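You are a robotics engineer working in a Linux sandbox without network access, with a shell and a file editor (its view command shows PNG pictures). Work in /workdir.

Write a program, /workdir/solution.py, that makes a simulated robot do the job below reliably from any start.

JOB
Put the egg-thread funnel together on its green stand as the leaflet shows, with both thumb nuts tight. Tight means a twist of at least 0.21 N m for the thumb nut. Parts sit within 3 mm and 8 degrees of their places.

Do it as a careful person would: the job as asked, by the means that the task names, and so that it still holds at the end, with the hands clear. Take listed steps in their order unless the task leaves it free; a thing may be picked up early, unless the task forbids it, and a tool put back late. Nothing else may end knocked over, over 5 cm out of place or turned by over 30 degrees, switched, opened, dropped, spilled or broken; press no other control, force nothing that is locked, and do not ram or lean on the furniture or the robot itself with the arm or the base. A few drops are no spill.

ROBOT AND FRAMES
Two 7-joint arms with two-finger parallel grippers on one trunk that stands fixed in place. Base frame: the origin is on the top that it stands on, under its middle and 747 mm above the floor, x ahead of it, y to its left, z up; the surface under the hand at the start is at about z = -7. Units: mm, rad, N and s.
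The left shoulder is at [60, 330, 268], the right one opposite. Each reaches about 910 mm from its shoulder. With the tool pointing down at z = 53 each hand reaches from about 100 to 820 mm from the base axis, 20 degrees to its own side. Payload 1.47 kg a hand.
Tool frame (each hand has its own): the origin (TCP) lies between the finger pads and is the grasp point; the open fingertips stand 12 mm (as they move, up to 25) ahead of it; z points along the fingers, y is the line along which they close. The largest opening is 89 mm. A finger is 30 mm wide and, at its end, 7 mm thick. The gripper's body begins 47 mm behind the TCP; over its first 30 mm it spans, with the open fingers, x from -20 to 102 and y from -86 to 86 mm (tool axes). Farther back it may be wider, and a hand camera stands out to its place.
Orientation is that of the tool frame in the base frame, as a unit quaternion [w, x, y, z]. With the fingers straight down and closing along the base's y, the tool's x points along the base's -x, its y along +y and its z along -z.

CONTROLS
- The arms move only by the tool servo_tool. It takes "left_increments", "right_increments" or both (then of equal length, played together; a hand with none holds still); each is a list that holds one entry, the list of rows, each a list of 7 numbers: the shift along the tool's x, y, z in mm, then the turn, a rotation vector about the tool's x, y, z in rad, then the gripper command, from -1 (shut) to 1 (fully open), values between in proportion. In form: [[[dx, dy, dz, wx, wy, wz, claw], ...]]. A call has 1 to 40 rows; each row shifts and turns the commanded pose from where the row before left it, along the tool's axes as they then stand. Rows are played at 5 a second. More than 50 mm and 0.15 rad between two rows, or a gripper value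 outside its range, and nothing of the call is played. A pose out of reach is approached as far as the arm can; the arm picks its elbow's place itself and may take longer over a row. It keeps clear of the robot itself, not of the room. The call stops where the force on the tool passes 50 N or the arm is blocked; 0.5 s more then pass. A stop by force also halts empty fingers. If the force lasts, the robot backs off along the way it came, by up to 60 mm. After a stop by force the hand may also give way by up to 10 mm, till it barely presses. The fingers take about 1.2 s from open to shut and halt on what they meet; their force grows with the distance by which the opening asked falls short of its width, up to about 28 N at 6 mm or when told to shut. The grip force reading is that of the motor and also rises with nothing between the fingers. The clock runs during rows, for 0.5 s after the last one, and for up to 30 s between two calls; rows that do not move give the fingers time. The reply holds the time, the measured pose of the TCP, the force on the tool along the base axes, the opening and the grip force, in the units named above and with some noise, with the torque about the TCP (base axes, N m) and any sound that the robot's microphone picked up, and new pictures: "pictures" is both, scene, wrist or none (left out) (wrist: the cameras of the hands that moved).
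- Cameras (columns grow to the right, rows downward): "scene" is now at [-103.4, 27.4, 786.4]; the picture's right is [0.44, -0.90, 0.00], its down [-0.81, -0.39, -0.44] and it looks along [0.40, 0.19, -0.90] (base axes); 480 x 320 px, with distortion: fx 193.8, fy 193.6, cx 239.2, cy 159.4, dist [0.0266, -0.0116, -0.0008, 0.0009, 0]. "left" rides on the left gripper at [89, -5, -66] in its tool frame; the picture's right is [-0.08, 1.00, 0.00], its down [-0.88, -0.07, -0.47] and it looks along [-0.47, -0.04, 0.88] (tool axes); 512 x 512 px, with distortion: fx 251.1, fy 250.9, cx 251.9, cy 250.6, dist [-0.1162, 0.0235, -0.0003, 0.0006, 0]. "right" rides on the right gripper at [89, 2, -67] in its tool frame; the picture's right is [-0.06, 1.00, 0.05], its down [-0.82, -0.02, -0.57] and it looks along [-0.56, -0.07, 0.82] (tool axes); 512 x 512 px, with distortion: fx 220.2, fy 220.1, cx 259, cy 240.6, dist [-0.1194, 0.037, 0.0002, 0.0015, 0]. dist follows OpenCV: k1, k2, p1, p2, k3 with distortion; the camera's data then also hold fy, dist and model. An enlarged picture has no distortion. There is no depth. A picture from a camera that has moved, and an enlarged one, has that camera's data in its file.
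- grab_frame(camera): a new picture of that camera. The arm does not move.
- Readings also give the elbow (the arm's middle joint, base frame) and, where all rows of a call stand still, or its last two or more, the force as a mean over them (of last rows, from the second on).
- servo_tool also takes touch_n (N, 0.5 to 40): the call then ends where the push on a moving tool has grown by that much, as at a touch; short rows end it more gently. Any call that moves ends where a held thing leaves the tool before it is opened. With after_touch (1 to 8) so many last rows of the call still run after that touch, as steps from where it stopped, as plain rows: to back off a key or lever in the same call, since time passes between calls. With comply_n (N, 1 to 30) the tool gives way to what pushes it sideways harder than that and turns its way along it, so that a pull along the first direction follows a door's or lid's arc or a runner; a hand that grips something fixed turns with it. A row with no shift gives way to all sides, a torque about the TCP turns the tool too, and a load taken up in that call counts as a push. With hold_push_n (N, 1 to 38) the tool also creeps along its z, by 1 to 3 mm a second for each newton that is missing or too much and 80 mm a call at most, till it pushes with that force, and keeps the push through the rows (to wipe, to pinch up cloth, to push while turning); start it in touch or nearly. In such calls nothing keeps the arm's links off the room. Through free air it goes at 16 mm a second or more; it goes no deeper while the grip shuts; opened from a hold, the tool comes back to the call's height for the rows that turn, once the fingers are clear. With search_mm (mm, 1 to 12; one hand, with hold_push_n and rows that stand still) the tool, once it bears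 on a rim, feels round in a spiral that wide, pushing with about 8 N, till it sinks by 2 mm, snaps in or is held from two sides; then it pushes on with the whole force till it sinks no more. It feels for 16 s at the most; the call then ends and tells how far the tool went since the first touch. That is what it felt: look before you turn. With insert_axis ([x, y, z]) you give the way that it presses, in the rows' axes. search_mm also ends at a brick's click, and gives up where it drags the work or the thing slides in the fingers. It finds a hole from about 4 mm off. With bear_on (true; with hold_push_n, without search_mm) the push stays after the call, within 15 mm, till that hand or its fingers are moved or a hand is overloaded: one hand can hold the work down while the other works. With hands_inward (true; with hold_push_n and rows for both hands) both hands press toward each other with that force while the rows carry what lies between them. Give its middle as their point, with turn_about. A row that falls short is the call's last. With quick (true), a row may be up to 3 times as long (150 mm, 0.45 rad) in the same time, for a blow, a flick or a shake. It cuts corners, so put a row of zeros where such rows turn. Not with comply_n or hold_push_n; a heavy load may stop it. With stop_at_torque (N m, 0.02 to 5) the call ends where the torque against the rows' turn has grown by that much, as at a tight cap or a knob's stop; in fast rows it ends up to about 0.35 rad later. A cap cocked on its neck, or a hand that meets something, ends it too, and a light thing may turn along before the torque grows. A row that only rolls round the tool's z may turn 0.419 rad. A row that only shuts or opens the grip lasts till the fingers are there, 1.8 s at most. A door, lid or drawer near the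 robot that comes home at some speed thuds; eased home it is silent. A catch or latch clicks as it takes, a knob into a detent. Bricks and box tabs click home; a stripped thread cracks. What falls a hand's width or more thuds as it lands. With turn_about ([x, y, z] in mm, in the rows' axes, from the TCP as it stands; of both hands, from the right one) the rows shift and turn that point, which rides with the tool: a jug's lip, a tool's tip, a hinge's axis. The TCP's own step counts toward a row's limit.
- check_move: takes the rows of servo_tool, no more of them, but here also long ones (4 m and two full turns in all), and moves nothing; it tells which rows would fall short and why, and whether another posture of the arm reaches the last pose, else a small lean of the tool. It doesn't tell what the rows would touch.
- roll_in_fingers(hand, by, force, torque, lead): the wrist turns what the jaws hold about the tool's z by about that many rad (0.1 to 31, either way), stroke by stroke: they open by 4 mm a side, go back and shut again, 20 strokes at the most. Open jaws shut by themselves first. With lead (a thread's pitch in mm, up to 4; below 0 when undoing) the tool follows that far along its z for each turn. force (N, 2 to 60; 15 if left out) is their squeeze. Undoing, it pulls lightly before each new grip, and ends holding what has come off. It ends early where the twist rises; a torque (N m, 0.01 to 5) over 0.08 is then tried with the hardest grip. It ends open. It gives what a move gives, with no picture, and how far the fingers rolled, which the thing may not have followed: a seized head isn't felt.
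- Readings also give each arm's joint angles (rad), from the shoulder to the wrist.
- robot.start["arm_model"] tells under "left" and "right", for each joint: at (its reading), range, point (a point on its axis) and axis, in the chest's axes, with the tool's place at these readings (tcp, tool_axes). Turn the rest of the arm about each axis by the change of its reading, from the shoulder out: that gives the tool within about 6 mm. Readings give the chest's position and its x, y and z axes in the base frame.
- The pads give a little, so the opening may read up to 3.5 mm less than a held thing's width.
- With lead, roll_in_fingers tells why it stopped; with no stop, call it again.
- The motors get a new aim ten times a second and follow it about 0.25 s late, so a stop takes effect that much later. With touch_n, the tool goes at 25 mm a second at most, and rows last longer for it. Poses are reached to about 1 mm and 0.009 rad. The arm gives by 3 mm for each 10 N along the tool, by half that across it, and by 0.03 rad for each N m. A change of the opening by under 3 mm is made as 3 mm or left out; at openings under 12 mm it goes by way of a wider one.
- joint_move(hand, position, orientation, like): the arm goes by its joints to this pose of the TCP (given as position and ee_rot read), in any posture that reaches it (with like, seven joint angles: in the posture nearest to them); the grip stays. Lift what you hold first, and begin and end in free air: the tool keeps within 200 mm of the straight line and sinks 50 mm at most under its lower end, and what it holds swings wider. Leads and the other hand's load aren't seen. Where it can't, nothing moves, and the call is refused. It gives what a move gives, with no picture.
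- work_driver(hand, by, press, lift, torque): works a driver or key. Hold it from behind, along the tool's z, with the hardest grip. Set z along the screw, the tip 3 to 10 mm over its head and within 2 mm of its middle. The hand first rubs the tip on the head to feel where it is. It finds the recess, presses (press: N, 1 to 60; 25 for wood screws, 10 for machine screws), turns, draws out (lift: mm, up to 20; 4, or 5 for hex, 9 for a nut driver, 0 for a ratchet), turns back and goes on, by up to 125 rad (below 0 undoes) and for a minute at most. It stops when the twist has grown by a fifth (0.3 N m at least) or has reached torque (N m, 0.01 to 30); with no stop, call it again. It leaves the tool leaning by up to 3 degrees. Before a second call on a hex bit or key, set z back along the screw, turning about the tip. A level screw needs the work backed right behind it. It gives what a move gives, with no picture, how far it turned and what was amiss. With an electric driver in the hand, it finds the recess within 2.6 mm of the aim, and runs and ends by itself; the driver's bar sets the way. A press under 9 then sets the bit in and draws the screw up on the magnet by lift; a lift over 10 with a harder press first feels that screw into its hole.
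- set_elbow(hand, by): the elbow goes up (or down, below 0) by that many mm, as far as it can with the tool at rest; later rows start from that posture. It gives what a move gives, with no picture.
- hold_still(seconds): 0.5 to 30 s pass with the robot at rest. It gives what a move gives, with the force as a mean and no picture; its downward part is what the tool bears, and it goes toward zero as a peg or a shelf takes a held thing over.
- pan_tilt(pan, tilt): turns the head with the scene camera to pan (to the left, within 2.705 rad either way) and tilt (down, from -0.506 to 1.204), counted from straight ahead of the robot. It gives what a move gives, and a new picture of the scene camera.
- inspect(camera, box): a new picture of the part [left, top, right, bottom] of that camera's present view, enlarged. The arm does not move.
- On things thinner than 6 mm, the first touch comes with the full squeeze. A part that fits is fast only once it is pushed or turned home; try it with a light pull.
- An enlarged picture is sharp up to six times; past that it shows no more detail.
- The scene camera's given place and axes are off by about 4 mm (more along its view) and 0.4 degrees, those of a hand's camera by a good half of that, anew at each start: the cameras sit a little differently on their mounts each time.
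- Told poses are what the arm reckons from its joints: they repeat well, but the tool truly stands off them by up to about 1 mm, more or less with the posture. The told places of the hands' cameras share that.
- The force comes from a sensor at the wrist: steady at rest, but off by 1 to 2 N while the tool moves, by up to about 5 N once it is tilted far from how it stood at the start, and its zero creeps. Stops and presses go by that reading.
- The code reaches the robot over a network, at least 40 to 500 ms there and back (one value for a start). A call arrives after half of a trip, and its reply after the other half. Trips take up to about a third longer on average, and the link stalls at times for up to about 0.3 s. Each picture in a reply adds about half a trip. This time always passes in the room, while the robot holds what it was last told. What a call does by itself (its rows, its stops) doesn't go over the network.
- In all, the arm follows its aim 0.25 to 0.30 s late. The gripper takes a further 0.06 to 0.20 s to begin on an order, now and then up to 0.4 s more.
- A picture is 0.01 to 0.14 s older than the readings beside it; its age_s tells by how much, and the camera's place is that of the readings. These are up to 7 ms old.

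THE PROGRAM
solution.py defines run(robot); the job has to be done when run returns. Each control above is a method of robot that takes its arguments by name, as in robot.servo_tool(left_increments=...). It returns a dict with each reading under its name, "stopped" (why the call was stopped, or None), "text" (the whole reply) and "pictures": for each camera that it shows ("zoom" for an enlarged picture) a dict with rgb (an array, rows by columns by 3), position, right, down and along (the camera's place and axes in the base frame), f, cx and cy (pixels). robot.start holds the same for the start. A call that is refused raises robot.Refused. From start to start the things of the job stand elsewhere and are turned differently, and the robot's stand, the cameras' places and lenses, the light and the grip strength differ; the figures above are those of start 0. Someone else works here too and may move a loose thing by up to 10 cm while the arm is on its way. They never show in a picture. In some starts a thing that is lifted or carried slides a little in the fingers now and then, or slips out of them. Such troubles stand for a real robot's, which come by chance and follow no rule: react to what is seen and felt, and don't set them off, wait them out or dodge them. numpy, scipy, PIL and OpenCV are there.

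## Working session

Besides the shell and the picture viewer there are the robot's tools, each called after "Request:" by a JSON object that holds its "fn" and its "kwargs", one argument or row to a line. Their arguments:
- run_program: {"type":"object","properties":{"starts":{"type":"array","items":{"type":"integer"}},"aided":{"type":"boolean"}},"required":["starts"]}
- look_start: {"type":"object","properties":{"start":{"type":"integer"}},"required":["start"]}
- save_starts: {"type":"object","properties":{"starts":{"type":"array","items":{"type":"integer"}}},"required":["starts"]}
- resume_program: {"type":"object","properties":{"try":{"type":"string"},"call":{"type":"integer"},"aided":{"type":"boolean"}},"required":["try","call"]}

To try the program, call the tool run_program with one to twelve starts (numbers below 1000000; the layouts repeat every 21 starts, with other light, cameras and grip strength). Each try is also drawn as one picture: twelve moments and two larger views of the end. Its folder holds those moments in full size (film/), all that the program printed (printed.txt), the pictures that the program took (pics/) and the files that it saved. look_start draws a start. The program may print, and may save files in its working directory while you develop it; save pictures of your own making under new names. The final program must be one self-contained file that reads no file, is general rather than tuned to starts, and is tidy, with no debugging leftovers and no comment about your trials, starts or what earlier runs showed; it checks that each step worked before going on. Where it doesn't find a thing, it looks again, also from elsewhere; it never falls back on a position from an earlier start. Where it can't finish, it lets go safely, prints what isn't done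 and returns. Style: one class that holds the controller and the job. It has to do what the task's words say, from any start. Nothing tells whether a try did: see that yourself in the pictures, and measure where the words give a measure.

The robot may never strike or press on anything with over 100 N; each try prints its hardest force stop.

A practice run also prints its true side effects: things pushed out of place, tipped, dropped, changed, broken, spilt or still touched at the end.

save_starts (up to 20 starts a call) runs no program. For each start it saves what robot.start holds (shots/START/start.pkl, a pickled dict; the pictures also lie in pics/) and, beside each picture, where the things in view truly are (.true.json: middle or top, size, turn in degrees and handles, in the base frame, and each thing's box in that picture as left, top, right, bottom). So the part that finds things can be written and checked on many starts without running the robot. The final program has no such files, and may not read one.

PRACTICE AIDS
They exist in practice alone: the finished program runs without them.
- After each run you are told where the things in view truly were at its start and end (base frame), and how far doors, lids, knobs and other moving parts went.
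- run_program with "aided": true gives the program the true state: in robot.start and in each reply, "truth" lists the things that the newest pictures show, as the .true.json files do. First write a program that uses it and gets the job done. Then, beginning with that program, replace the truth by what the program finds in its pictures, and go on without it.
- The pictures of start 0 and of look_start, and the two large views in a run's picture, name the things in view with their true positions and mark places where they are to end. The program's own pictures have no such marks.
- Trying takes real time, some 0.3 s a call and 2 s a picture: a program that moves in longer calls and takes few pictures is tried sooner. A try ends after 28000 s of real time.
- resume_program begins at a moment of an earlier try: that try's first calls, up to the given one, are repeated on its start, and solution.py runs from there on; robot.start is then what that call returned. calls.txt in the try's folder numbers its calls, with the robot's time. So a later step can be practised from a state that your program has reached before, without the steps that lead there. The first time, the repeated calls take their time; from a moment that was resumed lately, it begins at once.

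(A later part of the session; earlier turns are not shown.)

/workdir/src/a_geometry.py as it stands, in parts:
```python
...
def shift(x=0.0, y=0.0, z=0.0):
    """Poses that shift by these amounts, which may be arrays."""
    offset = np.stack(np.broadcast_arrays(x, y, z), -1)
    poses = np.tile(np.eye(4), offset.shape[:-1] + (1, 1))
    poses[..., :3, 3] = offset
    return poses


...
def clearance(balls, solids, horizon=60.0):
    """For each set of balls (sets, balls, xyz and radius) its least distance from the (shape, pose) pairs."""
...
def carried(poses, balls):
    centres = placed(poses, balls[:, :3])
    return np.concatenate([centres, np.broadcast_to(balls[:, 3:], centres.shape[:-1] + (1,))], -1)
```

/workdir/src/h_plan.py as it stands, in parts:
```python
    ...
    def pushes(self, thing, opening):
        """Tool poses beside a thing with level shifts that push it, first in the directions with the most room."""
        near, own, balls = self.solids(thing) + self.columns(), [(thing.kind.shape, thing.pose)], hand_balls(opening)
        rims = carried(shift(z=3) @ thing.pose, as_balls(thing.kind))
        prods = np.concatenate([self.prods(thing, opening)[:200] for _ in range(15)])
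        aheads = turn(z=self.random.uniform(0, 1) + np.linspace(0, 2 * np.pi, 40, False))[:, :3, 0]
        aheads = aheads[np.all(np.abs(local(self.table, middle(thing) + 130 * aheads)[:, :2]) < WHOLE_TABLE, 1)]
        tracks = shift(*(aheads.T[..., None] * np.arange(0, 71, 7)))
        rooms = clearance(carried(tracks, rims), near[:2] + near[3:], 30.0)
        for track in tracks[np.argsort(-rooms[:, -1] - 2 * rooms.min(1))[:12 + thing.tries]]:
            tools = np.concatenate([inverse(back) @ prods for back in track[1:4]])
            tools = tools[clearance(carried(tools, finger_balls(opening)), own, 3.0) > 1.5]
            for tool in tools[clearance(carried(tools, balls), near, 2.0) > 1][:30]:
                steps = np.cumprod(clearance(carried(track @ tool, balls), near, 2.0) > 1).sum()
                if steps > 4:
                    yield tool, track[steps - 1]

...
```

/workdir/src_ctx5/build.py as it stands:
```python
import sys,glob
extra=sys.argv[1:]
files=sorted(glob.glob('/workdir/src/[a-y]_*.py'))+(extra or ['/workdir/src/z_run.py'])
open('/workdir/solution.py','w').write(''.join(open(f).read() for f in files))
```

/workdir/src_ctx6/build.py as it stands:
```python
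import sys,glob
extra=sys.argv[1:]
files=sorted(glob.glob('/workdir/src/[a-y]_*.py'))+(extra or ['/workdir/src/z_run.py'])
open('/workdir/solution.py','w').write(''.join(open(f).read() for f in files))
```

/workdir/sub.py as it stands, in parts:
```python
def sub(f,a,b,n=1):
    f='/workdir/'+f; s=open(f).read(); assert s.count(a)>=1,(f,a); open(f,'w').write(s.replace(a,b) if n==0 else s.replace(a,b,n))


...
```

```bash
cd /workdir && cat src/f_motion.py src/g_find.py
```

```text
class FunnelAssembler:
    """Drives the robot through the job. A step that goes wrong raises RuntimeError and is tried again."""

    def __init__(self, robot):
        self.robot = robot
        self.readings = dict(robot.start)
        self.random = np.random.default_rng(0)
        self.arms = {hand: self.make_arm(hand) for hand in HANDS}
        self.table = shift(300, 0, 0)
        self.things, self.lost = [], []
        self.surveyed = self.stand_in_doubt = False
        self.attempt, self.failures = None, []

    def make_arm(self, hand):
        tool = self.tool(hand)
        chain = make_chain(self.readings["arm_model"][hand], np.array(self.readings["chest position"]))
        camera = make_view(hand, self.readings["pictures"][hand])
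        return SimpleNamespace(chain=chain, aim=tool, claw=1.0, load=None, grip=None, sure=False, way_out=None,
                               parks=None, park_balls=None, trail=[],
                               camera=camera, mount=inverse(tool) @ camera.eye, mount_error=shift())

    # Readings and plain moves

    def call(self, control, **arguments):
        reply = getattr(self.robot, control)(**arguments)
        self.readings.update(reply)
        return reply

    def tool(self, hand):
        pose = shift(*self.readings[hand + "_position"])
        pose[:3, :3] = Rotation.from_quat(np.roll(self.readings[hand + "_ee_rot"], -1)).as_matrix()
        return pose

    def joints(self, hand):
        return np.array(self.readings[hand + "_joint angles"])

    def opening(self, hand):
        return self.readings[hand + "_grip_width"]

    def rows(self, hand, goal, step):
        """Rows that lead in a straight line from the commanded pose to the goal."""
        arm = self.arms[hand]
        change = inverse(arm.aim) @ goal
        offset, angle = change[:3, 3], turn_vector(change)
        count = int(np.clip(np.ceil(max(norm(offset) / step, norm(angle) / 0.14)), 1, 40))
        return [[*(offset @ turn(*angle * k / count)[:3, :3] / count).tolist(), *(angle / count).tolist(), arm.claw]
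                for k in range(count)]

    def slide(self, hand, goal, step=20.0, touch=None):
        """Moves the tool straight to the goal. Tells whether it got there rather than stopping at a touch."""
        options = {"touch_n": touch} if touch else {}
        reply = self.call("servo_tool", **{hand + "_increments": [self.rows(hand, goal, step)]}, **options)
        error = (self.tool(hand) - goal)[:3, 3]
        missed = norm(error) > 4
        self.arms[hand].aim = self.tool(hand) if reply["stopped"] or missed else shift(*0.3 * error) @ goal
        if reply["stopped"] and not (touch and "changed by as much" in reply["stopped"]):
            raise RuntimeError(f"the {hand} hand was stopped: {reply['stopped']}")
        if missed and not reply["stopped"]:
            raise RuntimeError(f"the {hand} hand fell short")
        return not reply["stopped"]

    def move_joints(self, hand, pose, joints):
        arm, orientation = self.arms[hand], np.roll(Rotation.from_matrix(pose[:3, :3]).as_quat(), 1)
        reply = self.call("joint_move", hand=hand, position=pose[:3, 3].tolist(), orientation=orientation.tolist(),
                          like=joints.tolist())
        arm.aim = self.tool(hand) if reply["stopped"] else pose
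        if reply["stopped"]:
            raise RuntimeError(f"the {hand} arm was stopped: {reply['stopped']}")
        if unlike(arm.chain, self.joints(hand), joints)[0] > 0.5:
            raise RuntimeError(f"the {hand} arm took another posture")

    def set_opening(self, hand, width):
        arm = self.arms[hand]
        arm.claw = float(np.clip(width / 44.4 - 1, -1, 1))
        self.call("servo_tool", **{hand + "_increments": [[[0.0] * 6 + [arm.claw]]]})

    # Keeping clear

    def solids(self, *but):
        """Everything that a hand may meet but the arms, as (shape, pose) pairs."""
        level = self.table[2, 3] if self.surveyed else 0.0
        fixed = [(MAST, shift()), (WALLS, self.table), (GROUND, shift(z=level))]
        fixed += [(ARM_FOOT, shift(*arm.chain.shoulder[:2])) for arm in self.arms.values()]
        held = [arm.load for arm in self.arms.values()]
        return fixed + [(thing.kind.shape, thing.pose) for thing in self.things
                        if not any(thing is other for other in (*but, *held))]

    def body(self, hand, joints=None):
        """Balls round a whole arm and its hand."""
        inner, outer, tool = arm_balls(self.arms[hand].chain, self.joints(hand) if joints is None else joints)
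        tool = self.tool(hand) if joints is None else tool[0]
        return np.vstack([inner[0], outer[0], carried(tool, hand_balls(self.opening(hand)))])

    def gaps(self, hand, joints, balls, solids, other):
        """The clearance of each posture, with these balls on the tool and the other arm's balls where given."""
        inner, outer, tool = arm_balls(self.arms[hand].chain, joints)
        far = np.concatenate([outer, carried(tool, balls)], 1)
        moving = np.concatenate([inner[:, 8:], far], 1)
        gaps = [clearance(moving, solids), ball_clearance(moving, other),
                ball_clearance(far[:, 10:], inner[:, :13]) + 5, ball_clearance(outer[:, 3:], inner[:, :13]) - 8]
        if not self.surveyed:
            gaps.append(np.min(far[..., 2] - far[..., 3], 1) - TALLEST)
        return np.min(gaps, 0)

    def tool_balls(self, hand):
        """Balls round a hand as it is and round what it holds."""
        arm = self.arms[hand]
        balls = [finger_balls(self.opening(hand))[::3], palm_balls(self.opening(hand))]
        if arm.load:
            balls.append(carried(arm.grip, as_balls(arm.load.kind)))
        return np.vstack(balls)

    def route(self, hand, goal, margin):
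        """Postures that lead from the arm's present one to the goal through free air, or None.

        Trees of ways grow from both ends, first toward likely stops and then at random, till they meet.
        """
        chain, ends = self.arms[hand].chain, np.array([self.joints(hand), goal])
        room = self.tool_balls(hand), self.solids(), self.body(other_hand(hand))
        end_gaps = self.gaps(hand, ends, *room)

        def advance(a, b):
            path = np.linspace(a, b, int(apart(a, b) / 0.04) + 2)
            need = np.minimum((end_gaps + 50 * apart(path[:, None], ends)).min(1) - 2, margin)
            free = self.gaps(hand, path, *room) >= need
            return b if free.all() else path[np.argmin(free) * 2 // 3]

        def grow(tree, target):
            way = min(tree, key=lambda way: apart(way[-1], target))
            tree.append(way + [advance(way[-1], target)])
            return tree[-1]

        def shortened(way):
            dense = way[:1] + [joints for a, b in zip(way, way[1:]) for joints in np.linspace(a, b, 4)[1:]]
            kept = [0]
            while kept[-1] < len(dense) - 1:
                kept.append(next(k for k in range(len(dense) - 1, 0, -1)
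                                 if k == kept[-1] + 1 or advance(dense[kept[-1]], dense[k]) is dense[k]))
            return [dense[k] for k in kept]

        lifted = [nearest(chain, shift(z=rise) @ forward(chain, end)[3][0], end)
                  for rise in (50, 110, 180, 260) for end in ends]
        sweep, form, roll = grid(np.arange(-2.4, 1.7, 0.4), range(len(EASY_BENDS)), ends[:, 6])
        easy = easy_postures(sweep, *EASY_BENDS[form].T, 0, roll)
        targets = [goal] + [joints for joints in lifted if joints is not None]
        distances = apart(easy[:, None], ends)
        targets += list(easy[np.argsort(distances @ [[1, 1, 3], [1, 3, 1]], 0)[:6].ravel()])
        targets += self.arms[hand].trail
        targets += list(np.clip(self.random.normal(np.tile(ends, (70, 1)), 0.6), *(0.95 * chain.limits.T)))
        trees = [[ends[0]]], [[ends[1]]]
        for target, side in product(targets, (1, -1)):
            first = grow(trees[::side][0], target)
            second = grow(trees[::side][1], first[-1])
            if first[-1] is second[-1]:
                way = (first + second[-2::-1])[::side]
                return shortened(shortened(way[::-1])[::-1])[1:]
        return None

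    def hop(self, hand, joints, refusals=2):
        """Takes an arm straight to a posture by its joints, in halves where that is a long way or is refused."""
        arm, start = self.arms[hand], self.joints(hand)
        tools = forward(arm.chain, np.linspace(start, joints, 8))[3]
        turning, heights = norm(turn_vector(inverse(tools[:-1]) @ tools[1:])).sum(), tools[:, 2, 3]
        if np.all(np.abs(joints - start) < LONGEST_HOP) and turning < 2.2 and heights.min() > heights[::7].min() - 35:
            try:
                return self.move_joints(hand, tools[-1], joints)
            except self.robot.Refused:
                refusals -= 1
        if refusals < 0:
            raise RuntimeError(f"the {hand} arm refuses its way")
        self.hop(hand, (start + joints) / 2, refusals)
        self.hop(hand, joints, refusals)

    def travel(self, hand, goal, may_clear=False):
        """Takes an arm to a posture through free air, if allowed after sending the other arm out of its way."""
        arm, stops = self.arms[hand], self.route(hand, goal, 25) or self.route(hand, goal, 10)
        if not stops and may_clear:
            self.travel(other_hand(hand), self.arms[other_hand(hand)].parks[0])
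            return self.travel(hand, goal)
        if not stops:
            raise RuntimeError(f"no free way for the {hand} arm")
        for joints in stops:
            arm.trail = [self.joints(hand)] + arm.trail[:7]
            self.hop(hand, joints)

    def choose_parks(self):
        """Gives each arm postures of rest, first those that are turned as far to its own side as there is room."""
        sweep, form = grid(np.arange(-2.4, 0.5, 0.2), range(3))
        choices = easy_postures(sweep, *EASY_BENDS[form].T)
        for hand, arm in self.arms.items():
            gaps = self.gaps(hand, choices, palm_balls(89), self.solids(), MAST_BALLS)
            order = np.argsort(3 * np.abs(sweep + 1.6) + form - np.minimum(gaps, 45))
            arm.parks = choices[order[:max(np.sum(gaps > 30), 1)]]
            inner, outer, tool = arm_balls(arm.chain, arm.parks)
            arm.park_balls = np.concatenate([inner, outer, carried(tool, palm_balls(89))], 1)

    def park_gaps(self, hand, joints):
        """How far each park of the other arm is from this one in all of these postures."""
        inner, outer, tool = arm_balls(self.arms[hand].chain, joints)
        busy = np.concatenate([inner, outer, carried(tool, palm_balls(60))], 1)
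        return ball_clearance(self.arms[other_hand(hand)].park_balls, busy.reshape(-1, 4))

    def park(self, hand, gaps=0.0):
        """Sends an arm to the best of its parks, given their gaps from the other arm's work."""
        arm = self.arms[hand]
        there = unlike(arm.chain, arm.parks, self.joints(hand)) < 0.3
        merit = np.minimum(gaps, 80) - 0.5 * np.arange(len(arm.parks))
        if not there[np.argmax(merit + 20 * there)]:
            self.travel(hand, arm.parks[np.argmax(merit)], may_clear=True)

    # Looking

    def view(self, camera, picture):
        balls = [self.body(hand)[:-2 if hand == camera else None] for hand in HANDS]
        loads = [(arm.load.kind.shape, self.tool(hand) @ arm.grip) for hand, arm in self.arms.items() if arm.load]
        view = make_view(camera, picture, np.vstack(balls + [MAST_BALLS]), loads)
        if camera in HANDS:
            view.eye = view.eye @ self.arms[camera].mount_error
        return view

    def look(self, hand, thing=None):
        """A view from a hand's camera, enlarged round a thing if one is given and it is small in the picture."""
        arm = self.arms[hand]
        if thing:
            arm.camera.eye = self.tool(hand) @ arm.mount
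            uv = pixels(arm.camera, placed(thing.pose, skin(thing.kind.shape, 10)))
            side = max(1.8 * np.ptp(uv, axis=0).max(), 90)
            if side < 300:
                corner = np.clip((uv.min(0) + uv.max(0) - side) / 2, 0, arm.camera.size - side)
                reply = self.call("inspect", camera=hand, box=np.r_[corner, corner + side].astype(int).tolist())
                return self.view(hand, reply["pictures"]["zoom"])
        return self.view(hand, self.call("grab_frame", camera=hand)["pictures"][hand])

    def find_table(self):
        pictures = [self.call("pan_tilt", pan=pan, tilt=1.1)["pictures"]["scene"] for pan in (-0.6, 0.6)]
        views = [self.view("scene", picture) for picture in pictures]
        for view in views:
            read_colours(view, self.table)
        found = search(TABLE, FLAT, views, shift(325), (225, 500), 1)
        if not found:
            raise RuntimeError("the table wasn't found")
        self.table = found[0][1] @ turn(z=np.pi * (found[0][1][0, 0] < 0))

    def outlooks(self, hand, spots):
        """Random postures high over the table, their cameras' places, and which of the spots each would show."""
        arm, other = self.arms[hand], self.body(other_hand(hand))
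        spans = (-2.4, 1.7), (-1.1, 0.3), (1.3, 2.6), (-0.6, 0.6), (-2.8, 2.8)
        joints = easy_postures(*(self.random.uniform(*span, 900) for span in spans))
        joints = joints[self.gaps(hand, joints, self.tool_balls(hand), self.solids(), other) > 30]
        inner, outer, tools = arm_balls(arm.chain, joints)
        eyes, shows = tools @ arm.mount, []
        for eye, balls in zip(eyes, np.concatenate([inner, outer], 1)):
            (x, y, z), way = local(eye, spots).T, eye[:3, 3] - spots
            shown = (np.abs(x) < 0.8 * z) & (np.abs(y + 0.3 * z) < 0.5 * z) & (norm(way) < 600)
            shown &= unit(way)[:, 2] > 0.72
            shown[shown] = ~behind_balls(eye[:3, 3], spots[shown], np.vstack([balls, other[:27], MAST_BALLS]), 8)
            shown[shown] = in_the_open(spots[shown], eye[:3, 3], self.screens())
            shows.append(shown)
        return joints, eyes[:, :3, 3], np.array(shows)

    def tour(self, spots, thing=None):
        """Views from above, so chosen that the spots show from two sides, and enlarged round a thing if given."""
        worth, views = np.full(len(spots), 3.0), []
        for hand in HANDS:
            wanted = (spots[:, 1] > 0) | (hand == "right")
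            if wanted @ worth <= 27:
                continue
            self.park(other_hand(hand))
            joints, eyes, shows = self.outlooks(hand, spots)
            shows &= wanted
            while (shows @ worth).max() > 27:
                best = np.argmax(shows @ worth / (3 + apart(joints, self.joints(hand))))
                seen = shows[best].copy()
                shows[norm(eyes - eyes[best]) < 120] &= ~seen
                with suppress(RuntimeError):
                    self.travel(hand, joints[best])
                    views.append(self.look(hand, thing))
                    worth[seen] //= 3
        return views

    def survey(self, area, radius):
        """Views of the part of the table that is within reach and in an area."""
        x, y = grid(np.linspace(-390, 390, 27), np.linspace(-625, 625, 43))
        spots = placed(self.table, np.c_[x, y, 0 * x + 8])
        reach = np.min([norm((spots - arm.chain.shoulder)[:, :2]) for arm in self.arms.values()], 0)
        spots = spots[(reach < 680) & (reach > 65) & (norm(local(area, spots)) < radius)]
        for _ in range(7):
            spots[clearance(np.pad(spots, ((0, 0), (0, 1)))[:, None], self.screens()) < 0, 2] += 10
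        return self.tour(spots)


    # Finding the things

    def of_kind(self, kind):
        return [thing for thing in self.things if thing.kind is kind]

    def screens(self, *but):
        """Everything that may hide something from a camera but what the views themselves know of."""
        return self.solids(*but)[3:]

    def guesses(self, kind, views, area, reach, count):
        """Scores and rough poses for a kind of thing, by its colour.

        The plate rest is guessed from what hides it, and a spout may also hang anywhere on the rack's edge.
        """
        if kind is REST:
            under = [shift(z=area[2, 3] - thing.pose[2, 3]) @ thing.pose
                     for thing in self.of_kind(PLATE) + self.of_kind(GASKET)]
            return [(0.5, shift(*np.mean(under, 0)[:3, 3] - pose[:3, 3]) @ pose @ turn(z=yaw) @ shift(x))
                    for pose in under for yaw, x in zip(*grid(np.linspace(-0.3, 0.3, 5), (-12, 0, 12)))]
        edge, outward = rim(RACK.shape[0], 7)
        hooks = shift(*(edge + 5.7 * outward).T) @ turn(z=np.arctan2(outward[:, 1], outward[:, 0])) @ HANGING
        return ([guess for rest in kind.rests for guess in search(kind, rest, views, area, reach, count)]
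                + [(0.42, rack.pose @ hook) for rack in self.of_kind(RACK) for hook in hooks if kind is SPOUT])

    def candidates(self, kind, views, guesses, slack):
        """A rating and a thing, fitted to the views, for each guess that doesn't end inside the table."""
        scene, rated = self.screens(), []
        for score, pose in guesses:
            thing = make_thing(kind, pose)
            fit([thing], views, scene, slack, np.array([0.5, 0.25, 0.1]) * kind.grain)
            if not self.surveyed or lowest(thing) > self.table[2, 3] - 3.5:
                rated.append((score + 2 * thing.support, thing))
        return rated

    def adopt(self, candidates, count):
        """Adds so many of the best candidates to the known things, but none that is inside another. Returns them."""
        found = []
        for rating, thing in sorted(candidates, key=lambda pair: -pair[0]):
            core = np.r_[middle(thing) + 2 * UP, 2].reshape(1, 1, 4)
            spine = np.array([(band.x, band.y, (band.z0 + band.z1) / 2, 2) for band in thing.kind.shape])
            alike = [(other.kind.shape, other.pose) for other in self.of_kind(thing.kind)]
            if (len(found) < count and rating > 1 and clearance(core, self.screens()) > 0
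                    and clearance(carried(thing.pose, np.vstack([spine, as_balls(thing.kind)])), alike) > -2.5):
                found.append(thing)
                self.things.append(thing)
        return found

    def missing(self, kind):
        return sum(entry is kind for entry in INVENTORY) - len(self.of_kind(kind))

    def prepare(self, views, known):
        """Readies views for a search by colour that leaves the known solids out."""
        for view in views:
            read_colours(view, self.table)
        for shape, pose in known:
            cover(views, shape, pose)

    def identify(self, kinds, views, area, reach=WHOLE_TABLE):
        """Adds to the known things those of these kinds that are missing and that the views show in an area."""
        self.prepare(views, self.screens())
        for kind in filter(self.missing, kinds):
            guesses = self.guesses(kind, views, area, reach, 4 * self.missing(kind))
            candidates = self.candidates(kind, views, guesses, LOOSE if kind is LEAFLET else LEVEL)
            for thing in self.adopt(candidates, self.missing(kind)):
                cover(views, kind.shape, thing.pose)

    def calibrate(self, views, slack):
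        """Finds how the cameras sit on the hands from the things in many views."""
        things = [thing for thing in self.things if thing.kind not in (LEAFLET, REST, SPOUT)]
        errors = fit(things, views, self.screens(*things), slack, (2.5, 1.5, 0.8), mount_slack=np.repeat((2.5, 0.004), 3))
        for hand, arm in self.arms.items():
            arm.mount_error = arm.mount_error @ errors[hand]

    def settle(self, thing, limit=np.inf):
        """Lays a thing on the table in the way of resting that it is nearest to, if it is no farther off than a limit."""
        thing.pose = levelled(thing.kind, thing.pose)
        rest = min(thing.kind.rests, key=lambda rest: norm((self.table @ rest - thing.pose)[2] * (50, 50, 50, 1)))
        pose = thing.pose @ turn(*cross(rest[2, :3], thing.pose[2, :3]))
        pose[2, 3] = rest[2, 3] + self.table[2, 3]
        if np.abs(placed(pose - thing.pose, skin(thing.kind.shape, 20))[:, 2]).max() < limit:
            thing.pose = pose

    def feel_table(self):
        """Takes the table's level by touching it with the fingertips."""
        for spot in self.free_spots():
            hand = HANDS[int(spot[1, 3] < 0)]
            tool = shift(*spot[:3, 3]) @ turn(y=np.pi) @ shift(z=-fingertip(self.opening(hand)))
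            found = self.stance(hand, shift(z=np.linspace(0, HOVER, 4)) @ tool, self.solids())
            if found:
                self.go_to(Move(hand, tool, FLAT, None, None, *found))
                self.arms[hand].way_out = self.arms[hand].aim
                self.slide(hand, shift(z=8) @ tool)
                if not self.slide(hand, shift(z=-8) @ tool, 1.5, touch=2):
                    self.table[2, 3] += (self.tool(hand) - tool)[2, 3]
                return self.withdraw(hand)

    def close_ups(self, thing):
        """Views of a thing from close above, by each hand in three turns."""
        views = []
        for hand, yaw in product(HANDS, (-2.1, 0, 2.1)):
            tool = shift(*thing.pose[:3, 3] + 185 * UP) @ turn(z=yaw) @ turn(y=np.pi)
            found = self.stance(hand, np.array([tool, tool]), self.solids())
            with suppress(RuntimeError):
                if found:
                    self.go_to(Move(hand, tool, FLAT, None, None, *found))
                    views.append(self.look(hand))
        return views

    def take_stock(self):
        """Looks the table over for the things, twice if some don't show, and measures where they are."""
        self.things, self.surveyed, views = [], False, []
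        for hand in HANDS:
            self.slide(hand, shift(z=max(345 - self.tool(hand)[2, 3], 0)) @ self.tool(hand), 40)
            self.set_opening(hand, 30)
        self.find_table()
        self.choose_parks()
        self.table[2, 3] = -5
        for _ in range(2):
            if len(self.things) < len(INVENTORY):
                views += self.survey(self.table, 1000)
                self.identify((LEAFLET, STAND, GASKET, FUNNEL, PLATE, RACK, PAN, SIEVE, LID), views, self.table)
                if len(self.things) < 5:
                    raise RuntimeError("too few things were found")
                self.calibrate(views, LEVEL)
                on_table = [thing for thing in self.things if thing.kind.rests[-1] is FLAT]
                self.table[2, 3] = np.median([thing.pose[2, 3] for thing in on_table])
                self.identify((REST, NUT, SPOUT), views, self.table)
        self.surveyed = True
        self.feel_table()
        for thing in self.things:
            if thing.kind is not LEAFLET:
                self.settle(thing)
        self.calibrate(views + [view for stand in self.of_kind(STAND) for view in self.close_ups(stand)], RESTING)
        return True

    def levels(self, place, radius):
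        """Heights over the table of the tops round a place, on which something may have come to lie."""
        rims = [local(place, placed(pose, skin([band], 50)))
                for shape, pose in self.screens() for band in shape if not band.hole]
        return np.array([rim[:, 2].max() for rim in rims if norm(rim[:, :2]).min() < radius and rim[:, 2].max() < 200])

    def leads(self, kind, place, radius, last=()):
        """Places round a place where a thing may be, on the table, on other things or as it last was, the best first."""
        views, reach = self.survey(place, radius), np.minimum(0.85 * radius, WHOLE_TABLE)
        self.prepare(views, self.screens())
        candidates = self.candidates(kind, views, self.guesses(kind, views, place, reach, 8), LEVEL)
        self.prepare(views, [(thing.kind.shape, thing.pose) for thing in self.of_kind(LEAFLET) + self.of_kind(kind)])
        levels = np.unique(np.round(self.levels(place, radius) / kind.grain)) * kind.grain
        raised = [guess for level, rest in product(levels, kind.rests[:3])
                  for guess in search(kind, rest, views, shift(z=level) @ place, reach, 6)
                  if abs(clearance(carried(guess[1], as_balls(kind)), self.solids())) < kind.grain]
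        raised = sorted(raised, key=lambda guess: -guess[0])[:20] + [(0.5, pose) for pose in last]
        candidates += self.candidates(kind, views, raised, LOOSE)
        return [thing for rating, thing in sorted(candidates, key=lambda pair: -pair[0]) if rating > 0.75]

    def find_again(self, kind, pose=None):
        """Looks for a thing round where it was last and then all over, and checks the leads in enlarged views."""
        places = [] if pose is None else [(shift(*pose[:2, 3], self.table[2, 3]), 210, [pose])]
        for place in places + [(self.table, 1000)]:
            leads = self.leads(kind, *place)
            for _ in range(5):
                if leads:
                    near = [norm(middle(lead) - middle(leads[0])) < 25 for lead in leads]
                    spots = self.random.choice(placed(leads[0].pose, skin(kind.shape, 12)), 70)
                    views = self.tour(spots + 2 * UP, leads[0])
                    thing = best_fit(kind, [lead.pose for lead in compress(leads, near)], views, self.screens(), LOOSE)
                    if self.adopt([(thing.support / 0.47, thing)], 1):
                        return self.settle(thing, 3.5)
                    leads = list(compress(leads, np.logical_not(near)))
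        print(f"The {kind.name} wasn't found.")

    def assembly(self):
        return [thing for thing in self.things if thing.seated or thing.kind is STAND]

    def move_assembly(self, change):
        for thing in self.assembly():
            thing.pose = change @ thing.pose

    def find_assembly(self):
        """Looks for the stand round where it was, and takes what sits on it along."""
        assembly, before = self.assembly(), self.of_kind(STAND)[0].pose
        views, known = self.survey(before, 250), self.things
        self.things = [thing for thing in known if not any(thing is part for part in assembly)]
        self.identify([STAND], views, before, (140, 140))
        found, self.things, self.stand_in_doubt = self.of_kind(STAND), known, False
        for stand in found:
            self.settle(stand)
            reversed_ends = dot(stand.pose[:3, 0], before[:3, 0]) < 0
            self.move_assembly(stand.pose @ turn(z=np.pi * reversed_ends) @ inverse(before))
```

```bash
cd /workdir && cat dev/dbg.py && cat dev/t10.py && cat sub.py
```

```text
def run(robot):
    import pickle,time,traceback,copy,sys
    np.set_printoptions(precision=1,suppress=True,linewidth=200)
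    RES=globals().get('RESUME')
    if RES:
        robot.start.update({k:v for k,v in RES['start'].items() if k not in robot.start or k=='pictures'})
    job=FunnelAssembler(robot); truth={}; log=open('log.txt','w'); n=[RES['n'] if RES else 0]; shots=[0]; fits=[]; allviews=[]
    NAME={'funnel':'copper funnel','spout':'brass spout','sieve':'yolk sieve','lid':'funnel lid','stand':'funnel stand'}
    def say(*a): print(n[0],*a,file=log,flush=True)
    call=job.call; hops=[]
    def spy(control,**a):
        before=job.joints(a['hand']) if 'hand' in a else None
        try: r=call(control,**a)
        except robot.Refused as e: say('  REFUSED',control,str(e)[:150]); raise
        n[0]+=1
        if r.get('truth') is not None and r.get('pictures'): truth['now']=r['truth']
        if r.get('stopped') and 'changed by as much' not in r['stopped']: say('  STOP',control,r['stopped'][:200])
        if control=='joint_move': hops.append((n[0],a['hand'],before,a['like'],job.joints(a['hand'])))
        if control=='roll_in_fingers': say('  roll',[l for l in r['text'].split('\n') if 'rolled' in l or 'strokes' in l],job.tool(a['hand'])[:3,3],job.joints(a['hand']),'w',job.opening(a['hand']),r[a['hand']+'_wrist_torque'])
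        for line in (r.get('text') or '').split('\n'):
            if 'out of reach' in line: say('  SHORT',line[:250])
            if 'sound' in line or 'heard' in line or 'microphone' in line: say('  SOUND',line[:150])
        return r
    job.call=spy
    def err(th):
        tr=[t for t in truth.get('now',[]) if t['name']==NAME.get(th.kind.name,th.kind.name)]
        if not tr: return ''
        t=min(tr,key=lambda t:norm(middle(th)-t['centre']))
        return 'err %s tilt %.1f/%s'%(middle(th)-t['centre'],np.degrees(np.arccos(min(th.pose[2,2],1))),t['tilt'])
    view=job.view
    def spy_view(camera,picture):
        v=view(camera,picture); v.file=shots[0]; shots[0]+=1; v.truth=truth.get('now'); v.n=n[0]
        allviews.append(dict({k:x for k,x in vars(v).items() if k not in('tone','hue','free','loads')},loads=[(plain_shape(sh),P) for sh,P in v.loads])); return v
    job.view=spy_view
    def plain_shape(sh): return [tuple(b) for b in sh]
    def state():
        idx=lambda t:next(i for i,o in enumerate(job.things) if o is t)
        return dict(things=[(t.kind.name,t.pose.copy(),t.seated,t.tries) for t in job.things],lost=[(t.kind.name,t.pose.copy()) for t in job.lost],failures=list(job.failures),table=job.table.copy(),readings={k:v for k,v in job.readings.items() if k not in('pictures','truth','text')},
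          arms={h:dict(aim=a.aim,claw=a.claw,grip=a.grip,sure=a.sure,load=idx(a.load) if a.load else None,mount=a.mount,mount_error=a.mount_error,way_out=a.way_out) for h,a in job.arms.items()},truth=truth.get('now'))
    states={}
    plain=globals()['fit']; plain_best=globals()['best_fit']
    def note(who,before,th,views,scene,slack,rest,spreads=None):
        fits.append(dict(n=n[0],who=who,name=th.kind.name,shape=plain_shape(th.kind.shape),before=before,after=th.pose.copy(),support=th.support,scene=[(plain_shape(sh),P) for sh,P in scene],slack=slack,spreads=spreads,rest=rest,
            views=[dict({k:x for k,x in vars(v).items() if k not in('tone','hue','free','loads')},loads=[(plain_shape(sh),P) for sh,P in v.loads]) for v in views]))
        if who!='candidates': say('  fit',who,th.kind.name,'sup %.2f'%th.support,'moved',middle(th)-middle(make_thing(th.kind,before)),np.degrees(turn_vector(th.pose@inverse(before))),err(th))
    def spy_fit(things,views,scene,slack,spreads,*a,**k):
        before=things[0].pose.copy(); r=plain(things,views,scene,slack,spreads,*a,**k); who=sys._getframe(1).f_code.co_name
        if job.surveyed and len(things)==1 and who!='best_fit': note(who,before,things[0],views,scene,slack,a,spreads)
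        return r
    def spy_best(kind,poses,views,scene,slack,*a):
        th=plain_best(kind,poses,views,scene,slack,*a); note(sys._getframe(1).f_code.co_name,poses[0],th,views,scene,slack,a); return th
    globals()['fit']=spy_fit; globals()['best_fit']=spy_best
    def wrap(name,info):
        f=getattr(job,name)
        def g(*a,**k):
            say(name,info(*a),'t %.0f'%job.readings['clock']); states[(n[0],name)]=state()
            try: return f(*a,**k)
            except RuntimeError as e:
                if name in('do_step','take_stock','leave'): say('  ERROR',e); states[(n[0],'error')]=state()
                raise
        setattr(job,name,g)
    pit=lambda T:'p%.0f'%np.degrees(np.arcsin(np.clip(T[2,0],-1,1)))
    wrap('pick',lambda t,g:'%s %s %s %s c%.1f w%.0f'%(t.kind.name,middle(t),g.hand,pit(t.pose@g.hold),g.cost,g.opening))
    wrap('push',lambda t,m,p:'%s %s %s %s w%.0f by %s'%(t.kind.name,middle(t),m.hand,(t.pose@m.hold)[:3,2],m.opening,p[:3,3]))
    wrap('seat',lambda m,s:'%s %s ^%.0f'%(s.kind.name,pit(m.pose@m.hold),m.way[2]))
    wrap('lay_down',lambda h,s=None:h)
    wrap('feel_table',lambda:job.table[2,3])
    wrap('take_stock',lambda:'')
    wrap('leave',lambda h:h)
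    wrap('find_again',lambda k,p=None:k.name)
    wrap('find_assembly',lambda:'')
    ch=job.check_hold
    def spy_hold(h):
        if job.arms[h].load.kind is GASKET: say('  hold w %.1f f %.1f'%(job.opening(h),job.readings[h+'_finger_force']))
        ch(h)
    job.check_hold=spy_hold
    ad=job.adopt
    def spy_adopt(c,k):
        r=ad(c,k)
        if job.surveyed: say('  adopt',[('%.2f'%a,middle(t).round().tolist(),any(t is x for x in r)) for a,t in sorted(c,key=lambda p:-p[0])[:4]],[err(t) for t in r])
        return r
    job.adopt=spy_adopt
    fa=job.find_again; misses=[0]
    def spy_find(*a):
        k=len(job.things); fa(*a); misses[0]+=len(job.things)==k
        if misses[0]>=2: raise KeyError('dev stop: not found twice')
    job.find_again=spy_find
    sl=job.slide
    def spy_slide(h,goal,step=20.0,touch=None):
        r=sl(h,goal,step,touch)
        if touch==3: say('  lower left %.1f'%(job.tool(h)-goal)[2,3],r,job.readings[h+'_ft_force'],job.readings[h+'_wrist_torque'])
        return r
    job.slide=spy_slide
    wrap('calibrate',lambda *a:'%.1f %d things'%(job.table[2,3],len(job.things)))
    wrap('do_step',lambda s:s.kind.name)
    wrap('let_go',lambda h,o:'w %.1f f %.1f z %.1f'%(job.opening(h),job.readings[h+'_finger_force'],(job.tool(h)@job.arms[h].grip)[2,3]-job.table[2,3]))
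    if RES:
        K={k.name:k for k in INVENTORY}; S=RES['state']; job.table=S['table']; job.surveyed=True; job.choose_parks(); job.failures=S['failures']
        for name,P,seated,tries in S['things']:
            t=make_thing(K[name],P); t.seated=seated; t.tries=min(tries,1); job.things.append(t)
        job.lost=[make_thing(K[name],P) for name,P in S['lost']]
        for h,a in S['arms'].items():
            vars(job.arms[h]).update(a); job.arms[h].load=None if a['load'] is None else job.things[a['load']]
        job.take_stock=lambda:True
        del STEPS[:sum(t.seated for t in job.things)]
        if RES.get('steps'): del STEPS[RES['steps']:]
    try:
        if RES and RES.get('code'): exec(RES['code'],dict(globals(),job=job,say=say,robot=robot,truth=truth))
        else: job.assemble()
    except Exception: print(traceback.format_exc()[-1500:]); say(traceback.format_exc())
    start={k:v for k,v in robot.start.items() if k in('arm_model','chest position')}
    start['pictures']={h:{k:(v if k!='rgb' else v.shape) for k,v in robot.start['pictures'][h].items()} for h in HANDS}
    pickle.dump(dict(views=allviews,hops=hops,states=states,fits=fits,start=start),open('dbg.pkl','wb'))
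    print('calls',n[0],'clock',job.readings['clock'])
exec(open('/workdir/dev/fake.py').read())
K={k.name:k for k in INVENTORY}
def world(s):
    W=pickle.load(open(f'/workdir/dev/worlds/world{s}.pkl','rb')); job=FunnelAssembler(Fake(s)); job.table=W['table']; job.surveyed=True
    job.things=[make_thing(K[n],levelled(K[n],P)) for n,P in W['things']]
    for t in job.things:
        if t.kind.grip:
            r=min(t.kind.rests,key=lambda r:abs(r[2,3]+job.table[2,3]-t.pose[2,3])+50*abs(r[2,2]-t.pose[2,2])); t.pose[2,3]=r[2,3]+job.table[2,3]
        elif t.kind in (STAND,REST): t.pose[2,3]=job.table[2,3]
    job.choose_parks(); return job
def desc(T): return 'p%.0f'%np.degrees(np.arcsin(np.clip(T[2,0],-1,1)))
if __name__=='__main__':
  for s in map(int,sys.argv[1:]):
    job=world(s); out=[]; t0=time.time()
    for step in STEPS:
        t=[t for t in job.of_kind(step.kind) if not t.seated][0]
        try:
            g=job.plan_grasp(t,step); tag=''
            if not job.seating(t,g.hand,g.hold,step):
                tag='REGRASP%s(%s %s %.1f)'%(middle(t)[:2].round(),g.hand[0],desc(t.pose@g.hold)+('' if t.kind is not SPOUT or abs(g.hold[2,1])<.1 else 'SKEW%.1f'%g.hold[2,1]),g.cost); m=job.laying_down(t,g.hand,g.hold,step); t.pose=levelled(t.kind,m.pose); g=job.plan_grasp(t,step)
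            m=job.seating(t,g.hand,g.hold,step)
            out.append('%s%s:%s %s>%s%s c%.1f'%(tag,step.kind.name.split()[-1][:3],g.hand[0],desc(t.pose@g.hold)+('' if t.kind is not SPOUT or abs(g.hold[2,1])<.1 else 'SKEW%.1f'%g.hold[2,1]),desc(m.pose@g.hold),'^%.0f'%m.way[2] if m.way[2] else '',g.cost)); t.pose=m.pose
        except RuntimeError as e: out.append('FAIL %s %s'%(t.kind.name,middle(t).round())); t.pose=job.of_kind(step.host)[0].pose@step.seat
        t.seated=True
    print(s,' | '.join(out),'%.0f s'%(time.time()-t0),flush=True)
def sub(f,a,b,n=1):
    f='/workdir/'+f; s=open(f).read(); assert s.count(a)>=1,(f,a); open(f,'w').write(s.replace(a,b) if n==0 else s.replace(a,b,n))


def between(f,a,b,new):
    s=open(f).read(); i=s.index(a); j=s.index(b,i) if b else len(s); open(f,'w').write(s[:i]+new+s[j:])
```

```bash
cd /workdir && export OMP_NUM_THREADS=1 OPENBLAS_NUM_THREADS=1 && cp -r src src_ctx7 && python - <<'E'
from sub import sub
sub('src/h_plan.py','''        tracks = shift(*(aheads.T[..., None] * np.arange(0, 71, 7)))
        rooms = clearance(carried(tracks, rims), near[:2] + near[3:], 30.0)
        for track in tracks[np.argsort(-rooms[:, -1] - 2 * rooms.min(1))[:12 + thing.tries]]:
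''','''        tracks = shift(*(aheads.T[..., None] * np.arange(0, 250, 7)))
        rooms = clearance(carried(tracks, rims), near[:2] + near[3:])
        prospects = np.max(rooms + 6 * np.minimum.accumulate(rooms, 1) - np.arange(tracks.shape[1]), 1)
        for track in tracks[np.argsort(-prospects)[:8 + thing.tries], :11]:
''')
E
python src/build.py && python dev/t10.py 1 3 14 && python src/build.py dev/dbg.py
```

```text
1 pan:r p17>p17 c3.1 | pla:l p8>p8 c5.8 | spo:l p41>p-39^15 c8.0 | spo:l p10>p-70^12 c5.6 | spo:l p6>p85^10 c7.5 | spo:l p56>p-23^9 c3.8 | spo:l p-23>p-23^6 c5.1 | gas:l p0>p-0^6 c2.2 | fun:l p-0>p-0 c0.7 | REGRASP[ 180. -332.](l p-11 3.7)nut:l p0>p0 c0.7 | nut:l p0>p0 c3.1 | sie:r p0>p0 c1.2 | lid:r p-0>p0 c1.2 25 s
3 pan:l p8>p8 c3.0 | pla:l p0>p0 c1.3 | spo:l p-6>p-85^16 c9.3 | spo:r p56>p-23^9 c5.2 | spo:l p56>p-23^9 c4.3 | spo:l p64>p-15^6 c4.5 | spo:r p64>p-15^6 c5.9 | gas:l p-0>p0^6 c2.1 | fun:l p8>p8 c2.4 | nut:l p-0>p-0 c2.8 | REGRASP[  95. -252.](l p-23 4.3)nut:l p0>p-0 c2.8 | sie:l p0>p0 c1.3 | lid:r p-0>p-0 c2.8 26 s
14 pan:r p17>p17 c5.0 | pla:l p-8>p-8 c5.1 | spo:l p48>p-31^12 c4.5 | spo:l p56>p-23^9 c4.8 | spo:l p2>p-77^18 c6.4 | spo:l p41>p-39^15 c5.9 | spo:l p48>p-31^12 c7.3 | gas:l p-8>p-8^8 c4.8 | fun:l p-8>p-8 c1.6 | REGRASP[ 87. 196.](r p-11 1.8)nut:l p0>p-0 c6.4 | nut:l p-0>p-0 c2.0 | sie:l p-0>p0 c2.6 | lid:l p-0>p0 c0.7 22 s
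```

Request:
{"fn": "run_program", "kwargs": {
  "starts": [1,3,11,13,14,16],
  "aided": true
}}

```text
start 1: the program ran to its end; ended at 1144 s after 572 calls; force stops 0; side effects: none; picture: runs/034_start1/film.png
truly, at the start (base frame, mm): drip pan middle [277.0, -186.0, 9.0], turned -91.0 degrees; spout plate middle [207.0, 446.0, 18.0], turned 91.0 degrees; gasket middle [318.0, 419.0, 16.0], turned 98.0 degrees; copper funnel middle [473.0, 347.0, 26.0], turned -82.0 degrees; brass spout middle [376.0, 142.0, 1.0], turned -24.0 degrees; brass spout middle [448.0, -43.0, 1.0], turned 125.0 degrees; brass spout middle [421.0, 135.0, 1.0], turned -20.0 degrees; brass spout middle [438.0, -293.0, 1.0], turned -135.0 degrees; brass spout middle [171.0, -200.0, 21.0], turned 96.0 degrees; yolk sieve middle [351.0, -98.0, 14.0], turned -89.0 degrees; funnel lid middle [348.0, -252.0, 12.0], turned -103.0 degrees; thumb nut middle [252.0, -298.0, 6.0], turned -120.0 degrees; thumb nut middle [180.0, -331.0, 6.0], turned -28.0 degrees; funnel stand middle [266.0, 102.0, 55.0], turned -98.0 degrees; leaflet middle [614.0, -40.0, 128.0], turned -103.0 degrees; plate rest middle [271.0, 426.0, 5.0], turned -96.0 degrees
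truly, at the end (base frame, mm): drip pan middle [265.0, 102.0, 23.0], turned 82.0 degrees; spout plate middle [265.0, 102.0, 95.0], turned -98.0 degrees; gasket middle [266.0, 101.0, 101.0], turned -98.0 degrees; copper funnel middle [265.0, 102.0, 133.0], turned 82.0 degrees; brass spout middle [262.0, 79.0, 89.0], turned -54.0 degrees; brass spout middle [265.0, 102.0, 89.0], turned -45.0 degrees; brass spout middle [269.0, 124.0, 89.0], turned -39.0 degrees; brass spout middle [259.0, 57.0, 89.0], turned -123.0 degrees; brass spout middle [271.0, 147.0, 89.0], turned 174.0 degrees; yolk sieve middle [265.0, 102.0, 156.0], turned 82.0 degrees; funnel lid middle [266.0, 103.0, 183.0], turned 81.0 degrees; thumb nut middle [250.0, -3.0, 116.0], turned -112.0 degrees; thumb nut middle [280.0, 207.0, 116.0], turned 77.0 degrees; plate rest middle [271.0, 426.0, 5.0], turned -97.0 degrees
The funnel is together.
calls 571 clock 1144.0

start 3: the program ran to its end; ended at 1394 s after 684 calls; force stops 0; side effects: none; picture: runs/034_start3/film.png
truly, at the start (base frame, mm): drip pan middle [406.0, 161.0, 8.0], turned 73.0 degrees; spout plate middle [271.0, 557.0, 17.0], turned 59.0 degrees; gasket middle [342.0, 500.0, 15.0], turned -124.0 degrees; copper funnel middle [485.0, 381.0, 25.0], turned -98.0 degrees; brass spout middle [386.0, -83.0, 1.0], turned 176.0 degrees; brass spout middle [329.0, -103.0, 1.0], turned -42.0 degrees; brass spout middle [335.0, -167.0, 1.0], turned 27.0 degrees; brass spout middle [65.0, -151.0, 1.0], turned -75.0 degrees; brass spout middle [451.0, 88.0, 1.0], turned 7.0 degrees; yolk sieve middle [280.0, -56.0, 13.0], turned 74.0 degrees; funnel lid middle [107.0, 96.0, 11.0], turned -104.0 degrees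; thumb nut middle [95.0, -250.0, 5.0], turned -79.0 degrees; thumb nut middle [203.0, -257.0, 5.0], turned -49.0 degrees; leaflet middle [624.0, 140.0, 128.0], turned -98.0 degrees; funnel stand middle [282.0, 198.0, 54.0], turned -103.0 degrees; spout rack middle [186.0, -79.0, 13.0], turned -107.0 degrees
truly, at the end (base frame, mm): drip pan middle [281.0, 197.0, 22.0], turned 77.0 degrees; spout plate middle [282.0, 197.0, 94.0], turned -103.0 degrees; copper funnel middle [282.0, 197.0, 132.0], turned -103.0 degrees; yolk sieve middle [283.0, 198.0, 155.0], turned 77.0 degrees; funnel lid middle [283.0, 197.0, 182.0], turned 77.0 degrees; thumb nut middle [306.0, 301.0, 115.0], turned -36.0 degrees; thumb nut middle [257.0, 95.0, 115.0], turned -168.0 degrees
Trying again: the drip pan has slid in the fingers.
Trying again: no free way for the left arm.
Trying again: the right hand was stopped: stopped in row 5 (right hand): the held thing left the tool; the commanded pose is now the measured one.
Trying again: the spout isn't in the fingers.
Trying again: no free way for the left arm.
Trying again: the left arm refuses its way.
Trying again: the left arm refuses its way.
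Trying again: the left arm refuses its way.
Trying again: the left arm refuses its way.
Trying again: the left arm refuses its way.
Trying again: the left arm refuses its way.
Trying again: the left arm refuses its way.
Trying again: the left arm refuses its way.
Trying again: the left arm refuses its way.
Trying again: the left arm refuses its way.
Trying again: the left arm refuses its way.
Trying again: the left arm refuses its way.
Trying again: the left arm refuses its way.
The funnel is together.
calls 645 clock 1393.7

start 11: the program ran to its end; ended at 1045 s after 500 calls; force stops 0; side effects: none; picture: runs/034_start11/film.png
truly, at the start (base frame, mm): drip pan middle [396.0, -8.0, 7.0], turned -90.0 degrees; spout plate middle [97.0, 565.0, 16.0], turned 131.0 degrees; gasket middle [184.0, 611.0, 14.0], turned 128.0 degrees; copper funnel middle [370.0, 541.0, 24.0], turned -91.0 degrees; brass spout middle [582.0, 85.0, -1.0], turned -160.0 degrees; brass spout middle [530.0, -96.0, -1.0], turned 64.0 degrees; brass spout middle [342.0, 387.0, -1.0], turned -56.0 degrees; brass spout middle [213.0, -145.0, -1.0], turned 78.0 degrees; brass spout middle [326.0, -210.0, -1.0], turned -5.0 degrees; yolk sieve middle [393.0, 186.0, 12.0], turned 104.0 degrees; funnel lid middle [291.0, 17.0, 10.0], turned -83.0 degrees; thumb nut middle [526.0, -27.0, 4.0], turned -120.0 degrees; thumb nut middle [111.0, -43.0, 4.0], turned 74.0 degrees; spout rack middle [218.0, 21.0, 12.0], turned -84.0 degrees; leaflet middle [584.0, 369.0, 126.0], turned -92.0 degrees; funnel stand middle [225.0, 289.0, 53.0], turned -84.0 degrees
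truly, at the end (base frame, mm): drip pan middle [225.0, 288.0, 21.0], turned 96.0 degrees; spout plate middle [225.0, 290.0, 93.0], turned 96.0 degrees; gasket middle [224.0, 289.0, 99.0], turned 96.0 degrees; copper funnel middle [224.0, 289.0, 131.0], turned 96.0 degrees; yolk sieve middle [223.0, 289.0, 154.0], turned -84.0 degrees; funnel lid middle [224.0, 289.0, 181.0], turned -84.0 degrees; thumb nut middle [236.0, 183.0, 114.0], turned 166.0 degrees; thumb nut middle [213.0, 394.0, 114.0], turned 97.0 degrees; plate rest middle [144.0, 588.0, 3.0], turned -58.0 degrees
The funnel is together.
calls 497 clock 1044.8

start 13: the program ran to its end; ended at 1141 s after 553 calls; force stops 0; side effects: none; picture: runs/034_start13/film.png
truly, at the start (base frame, mm): drip pan middle [439.0, -17.0, 9.0], turned -34.0 degrees; spout plate middle [240.0, 491.0, 18.0], turned -105.0 degrees; gasket middle [330.0, 455.0, 16.0], turned 77.0 degrees; copper funnel middle [462.0, 442.0, 26.0], turned -102.0 degrees; brass spout middle [157.0, 106.0, 1.0], turned 61.0 degrees; brass spout middle [273.0, -237.0, 1.0], turned -162.0 degrees; brass spout middle [525.0, 84.0, 1.0], turned -15.0 degrees; brass spout middle [99.0, 129.0, 1.0], turned 58.0 degrees; brass spout middle [435.0, -114.0, 1.0], turned -15.0 degrees; yolk sieve middle [419.0, -263.0, 14.0], turned -61.0 degrees; funnel lid middle [307.0, -83.0, 12.0], turned -84.0 degrees; thumb nut middle [155.0, -291.0, 6.0], turned 106.0 degrees; thumb nut middle [69.0, -196.0, 6.0], turned -135.0 degrees; funnel stand middle [296.0, 173.0, 55.0], turned -97.0 degrees; spout rack middle [227.0, -85.0, 14.0], turned -97.0 degrees; leaflet middle [681.0, 192.0, 128.0], turned -100.0 degrees
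truly, at the end (base frame, mm): drip pan middle [295.0, 173.0, 23.0], turned -97.0 degrees; spout plate middle [295.0, 173.0, 95.0], turned 83.0 degrees; gasket middle [295.0, 173.0, 101.0], turned -97.0 degrees; copper funnel middle [295.0, 173.0, 133.0], turned 83.0 degrees; yolk sieve middle [295.0, 173.0, 156.0], turned -97.0 degrees; funnel lid middle [295.0, 173.0, 183.0], turned -97.0 degrees; thumb nut middle [309.0, 279.0, 116.0], turned 39.0 degrees; thumb nut middle [282.0, 68.0, 116.0], turned -162.0 degrees
Trying again: the thumb nut isn't where it was.
Trying again: the right hand fell short.
The funnel is together.
calls 553 clock 1141.3

start 14: the program ran to its end; ended at 1678 s after 599 calls; force stops 0; side effects: none; picture: runs/034_start14/film.png
truly, at the start (base frame, mm): drip pan middle [306.0, 98.0, 10.0], turned -80.0 degrees; spout plate middle [-7.0, 643.0, 19.0], turned 79.0 degrees; gasket middle [98.0, 598.0, 17.0], turned 70.0 degrees; copper funnel middle [291.0, 597.0, 27.0], turned 111.0 degrees; brass spout middle [330.0, -113.0, 3.0], turned 135.0 degrees; brass spout middle [175.0, -44.0, 3.0], turned -179.0 degrees; brass spout middle [319.0, 328.0, 3.0], turned 67.0 degrees; brass spout middle [521.0, -12.0, 3.0], turned -121.0 degrees; brass spout middle [401.0, 17.0, 3.0], turned -80.0 degrees; yolk sieve middle [168.0, -187.0, 15.0], turned -40.0 degrees; funnel lid middle [419.0, 152.0, 13.0], turned -90.0 degrees; thumb nut middle [375.0, -39.0, 7.0], turned 81.0 degrees; thumb nut middle [87.0, 196.0, 7.0], turned 25.0 degrees; leaflet middle [550.0, 374.0, 130.0], turned -77.0 degrees; spout rack middle [222.0, 39.0, 15.0], turned -76.0 degrees; funnel stand middle [204.0, 309.0, 56.0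], turned -72.0 degrees
truly, at the end (base frame, mm): drip pan middle [199.0, 309.0, 24.0], turned -70.0 degrees; spout plate middle [200.0, 308.0, 96.0], turned 110.0 degrees; gasket middle [200.0, 307.0, 102.0], turned -70.0 degrees; copper funnel middle [200.0, 308.0, 134.0], turned -70.0 degrees; yolk sieve middle [168.0, -187.0, 15.0], turned -40.0 degrees; funnel lid middle [419.0, 152.0, 13.0], turned -90.0 degrees; thumb nut middle [409.0, -192.0, 7.0], turned -158.0 degrees; thumb nut middle [87.0, 196.0, 7.0], turned 25.0 degrees; plate rest middle [55.0, 615.0, 6.0], turned -107.0 degrees
Trying again: the thumb nut didn't get tight.
Trying again: the left arm refuses its way.
Trying again: the thumb nut doesn't come away.
Trying again: the left hand fell short.
Trying again: the thumb nut doesn't come away.
Trying again: the thumb nut doesn't come away.
Trying again: the thumb nut didn't get tight.
Trying again: the left hand fell short.
Trying again: the left arm refuses its way.
Trying again: the thumb nut isn't in the fingers.
Trying again: the thumb nut isn't in the fingers.
Trying again: the thumb nut doesn't come away.
Trying again: the thumb nut isn't in the fingers.
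Not done: thumb nut, thumb nut, sieve, lid
calls 593 clock 1678.2

start 16: the program ran to its end; ended at 1175 s after 561 calls; force stops 0; side effects: none; picture: runs/034_start16/film.png
truly, at the start (base frame, mm): drip pan middle [447.0, -98.0, 10.0], turned 155.0 degrees; spout plate middle [280.0, 533.0, 19.0], turned 74.0 degrees; gasket middle [352.0, 494.0, 17.0], turned 67.0 degrees; copper funnel middle [494.0, 472.0, 27.0], turned 69.0 degrees; brass spout middle [77.0, -102.0, 3.0], turned -39.0 degrees; brass spout middle [267.0, -197.0, 3.0], turned -144.0 degrees; brass spout middle [258.0, -62.0, 3.0], turned -133.0 degrees; brass spout middle [108.0, 86.0, 3.0], turned 15.0 degrees; brass spout middle [288.0, -10.0, 3.0], turned -142.0 degrees; yolk sieve middle [416.0, 72.0, 15.0], turned 90.0 degrees; funnel lid middle [351.0, -279.0, 13.0], turned 55.0 degrees; thumb nut middle [83.0, -241.0, 7.0], turned 50.0 degrees; thumb nut middle [137.0, 177.0, 7.0], turned 64.0 degrees; spout rack middle [175.0, -72.0, 23.0], turned -104.0 degrees; plate rest middle [314.0, 505.0, 6.0], turned -112.0 degrees; leaflet middle [601.0, 152.0, 130.0], turned -107.0 degrees
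truly, at the end (base frame, mm): drip pan middle [273.0, 176.0, 24.0], turned -105.0 degrees; spout plate middle [274.0, 177.0, 96.0], turned -104.0 degrees; gasket middle [273.0, 176.0, 102.0], turned -104.0 degrees; copper funnel middle [274.0, 177.0, 134.0], turned 76.0 degrees; brass spout middle [268.0, 154.0, 91.0], turned -77.0 degrees; brass spout middle [274.0, 177.0, 91.0], turned -74.0 degrees; yolk sieve middle [274.0, 177.0, 157.0], turned -104.0 degrees; funnel lid middle [274.0, 177.0, 184.0], turned -104.0 degrees; thumb nut middle [248.0, 74.0, 117.0], turned -168.0 degrees; thumb nut middle [300.0, 280.0, 117.0], turned 29.0 degrees
Trying again: no free way for the left arm.
Trying again: no free way for the left arm.
Trying again: the gasket isn't in the fingers.
The funnel is together.
calls 561 clock 1174.8
```

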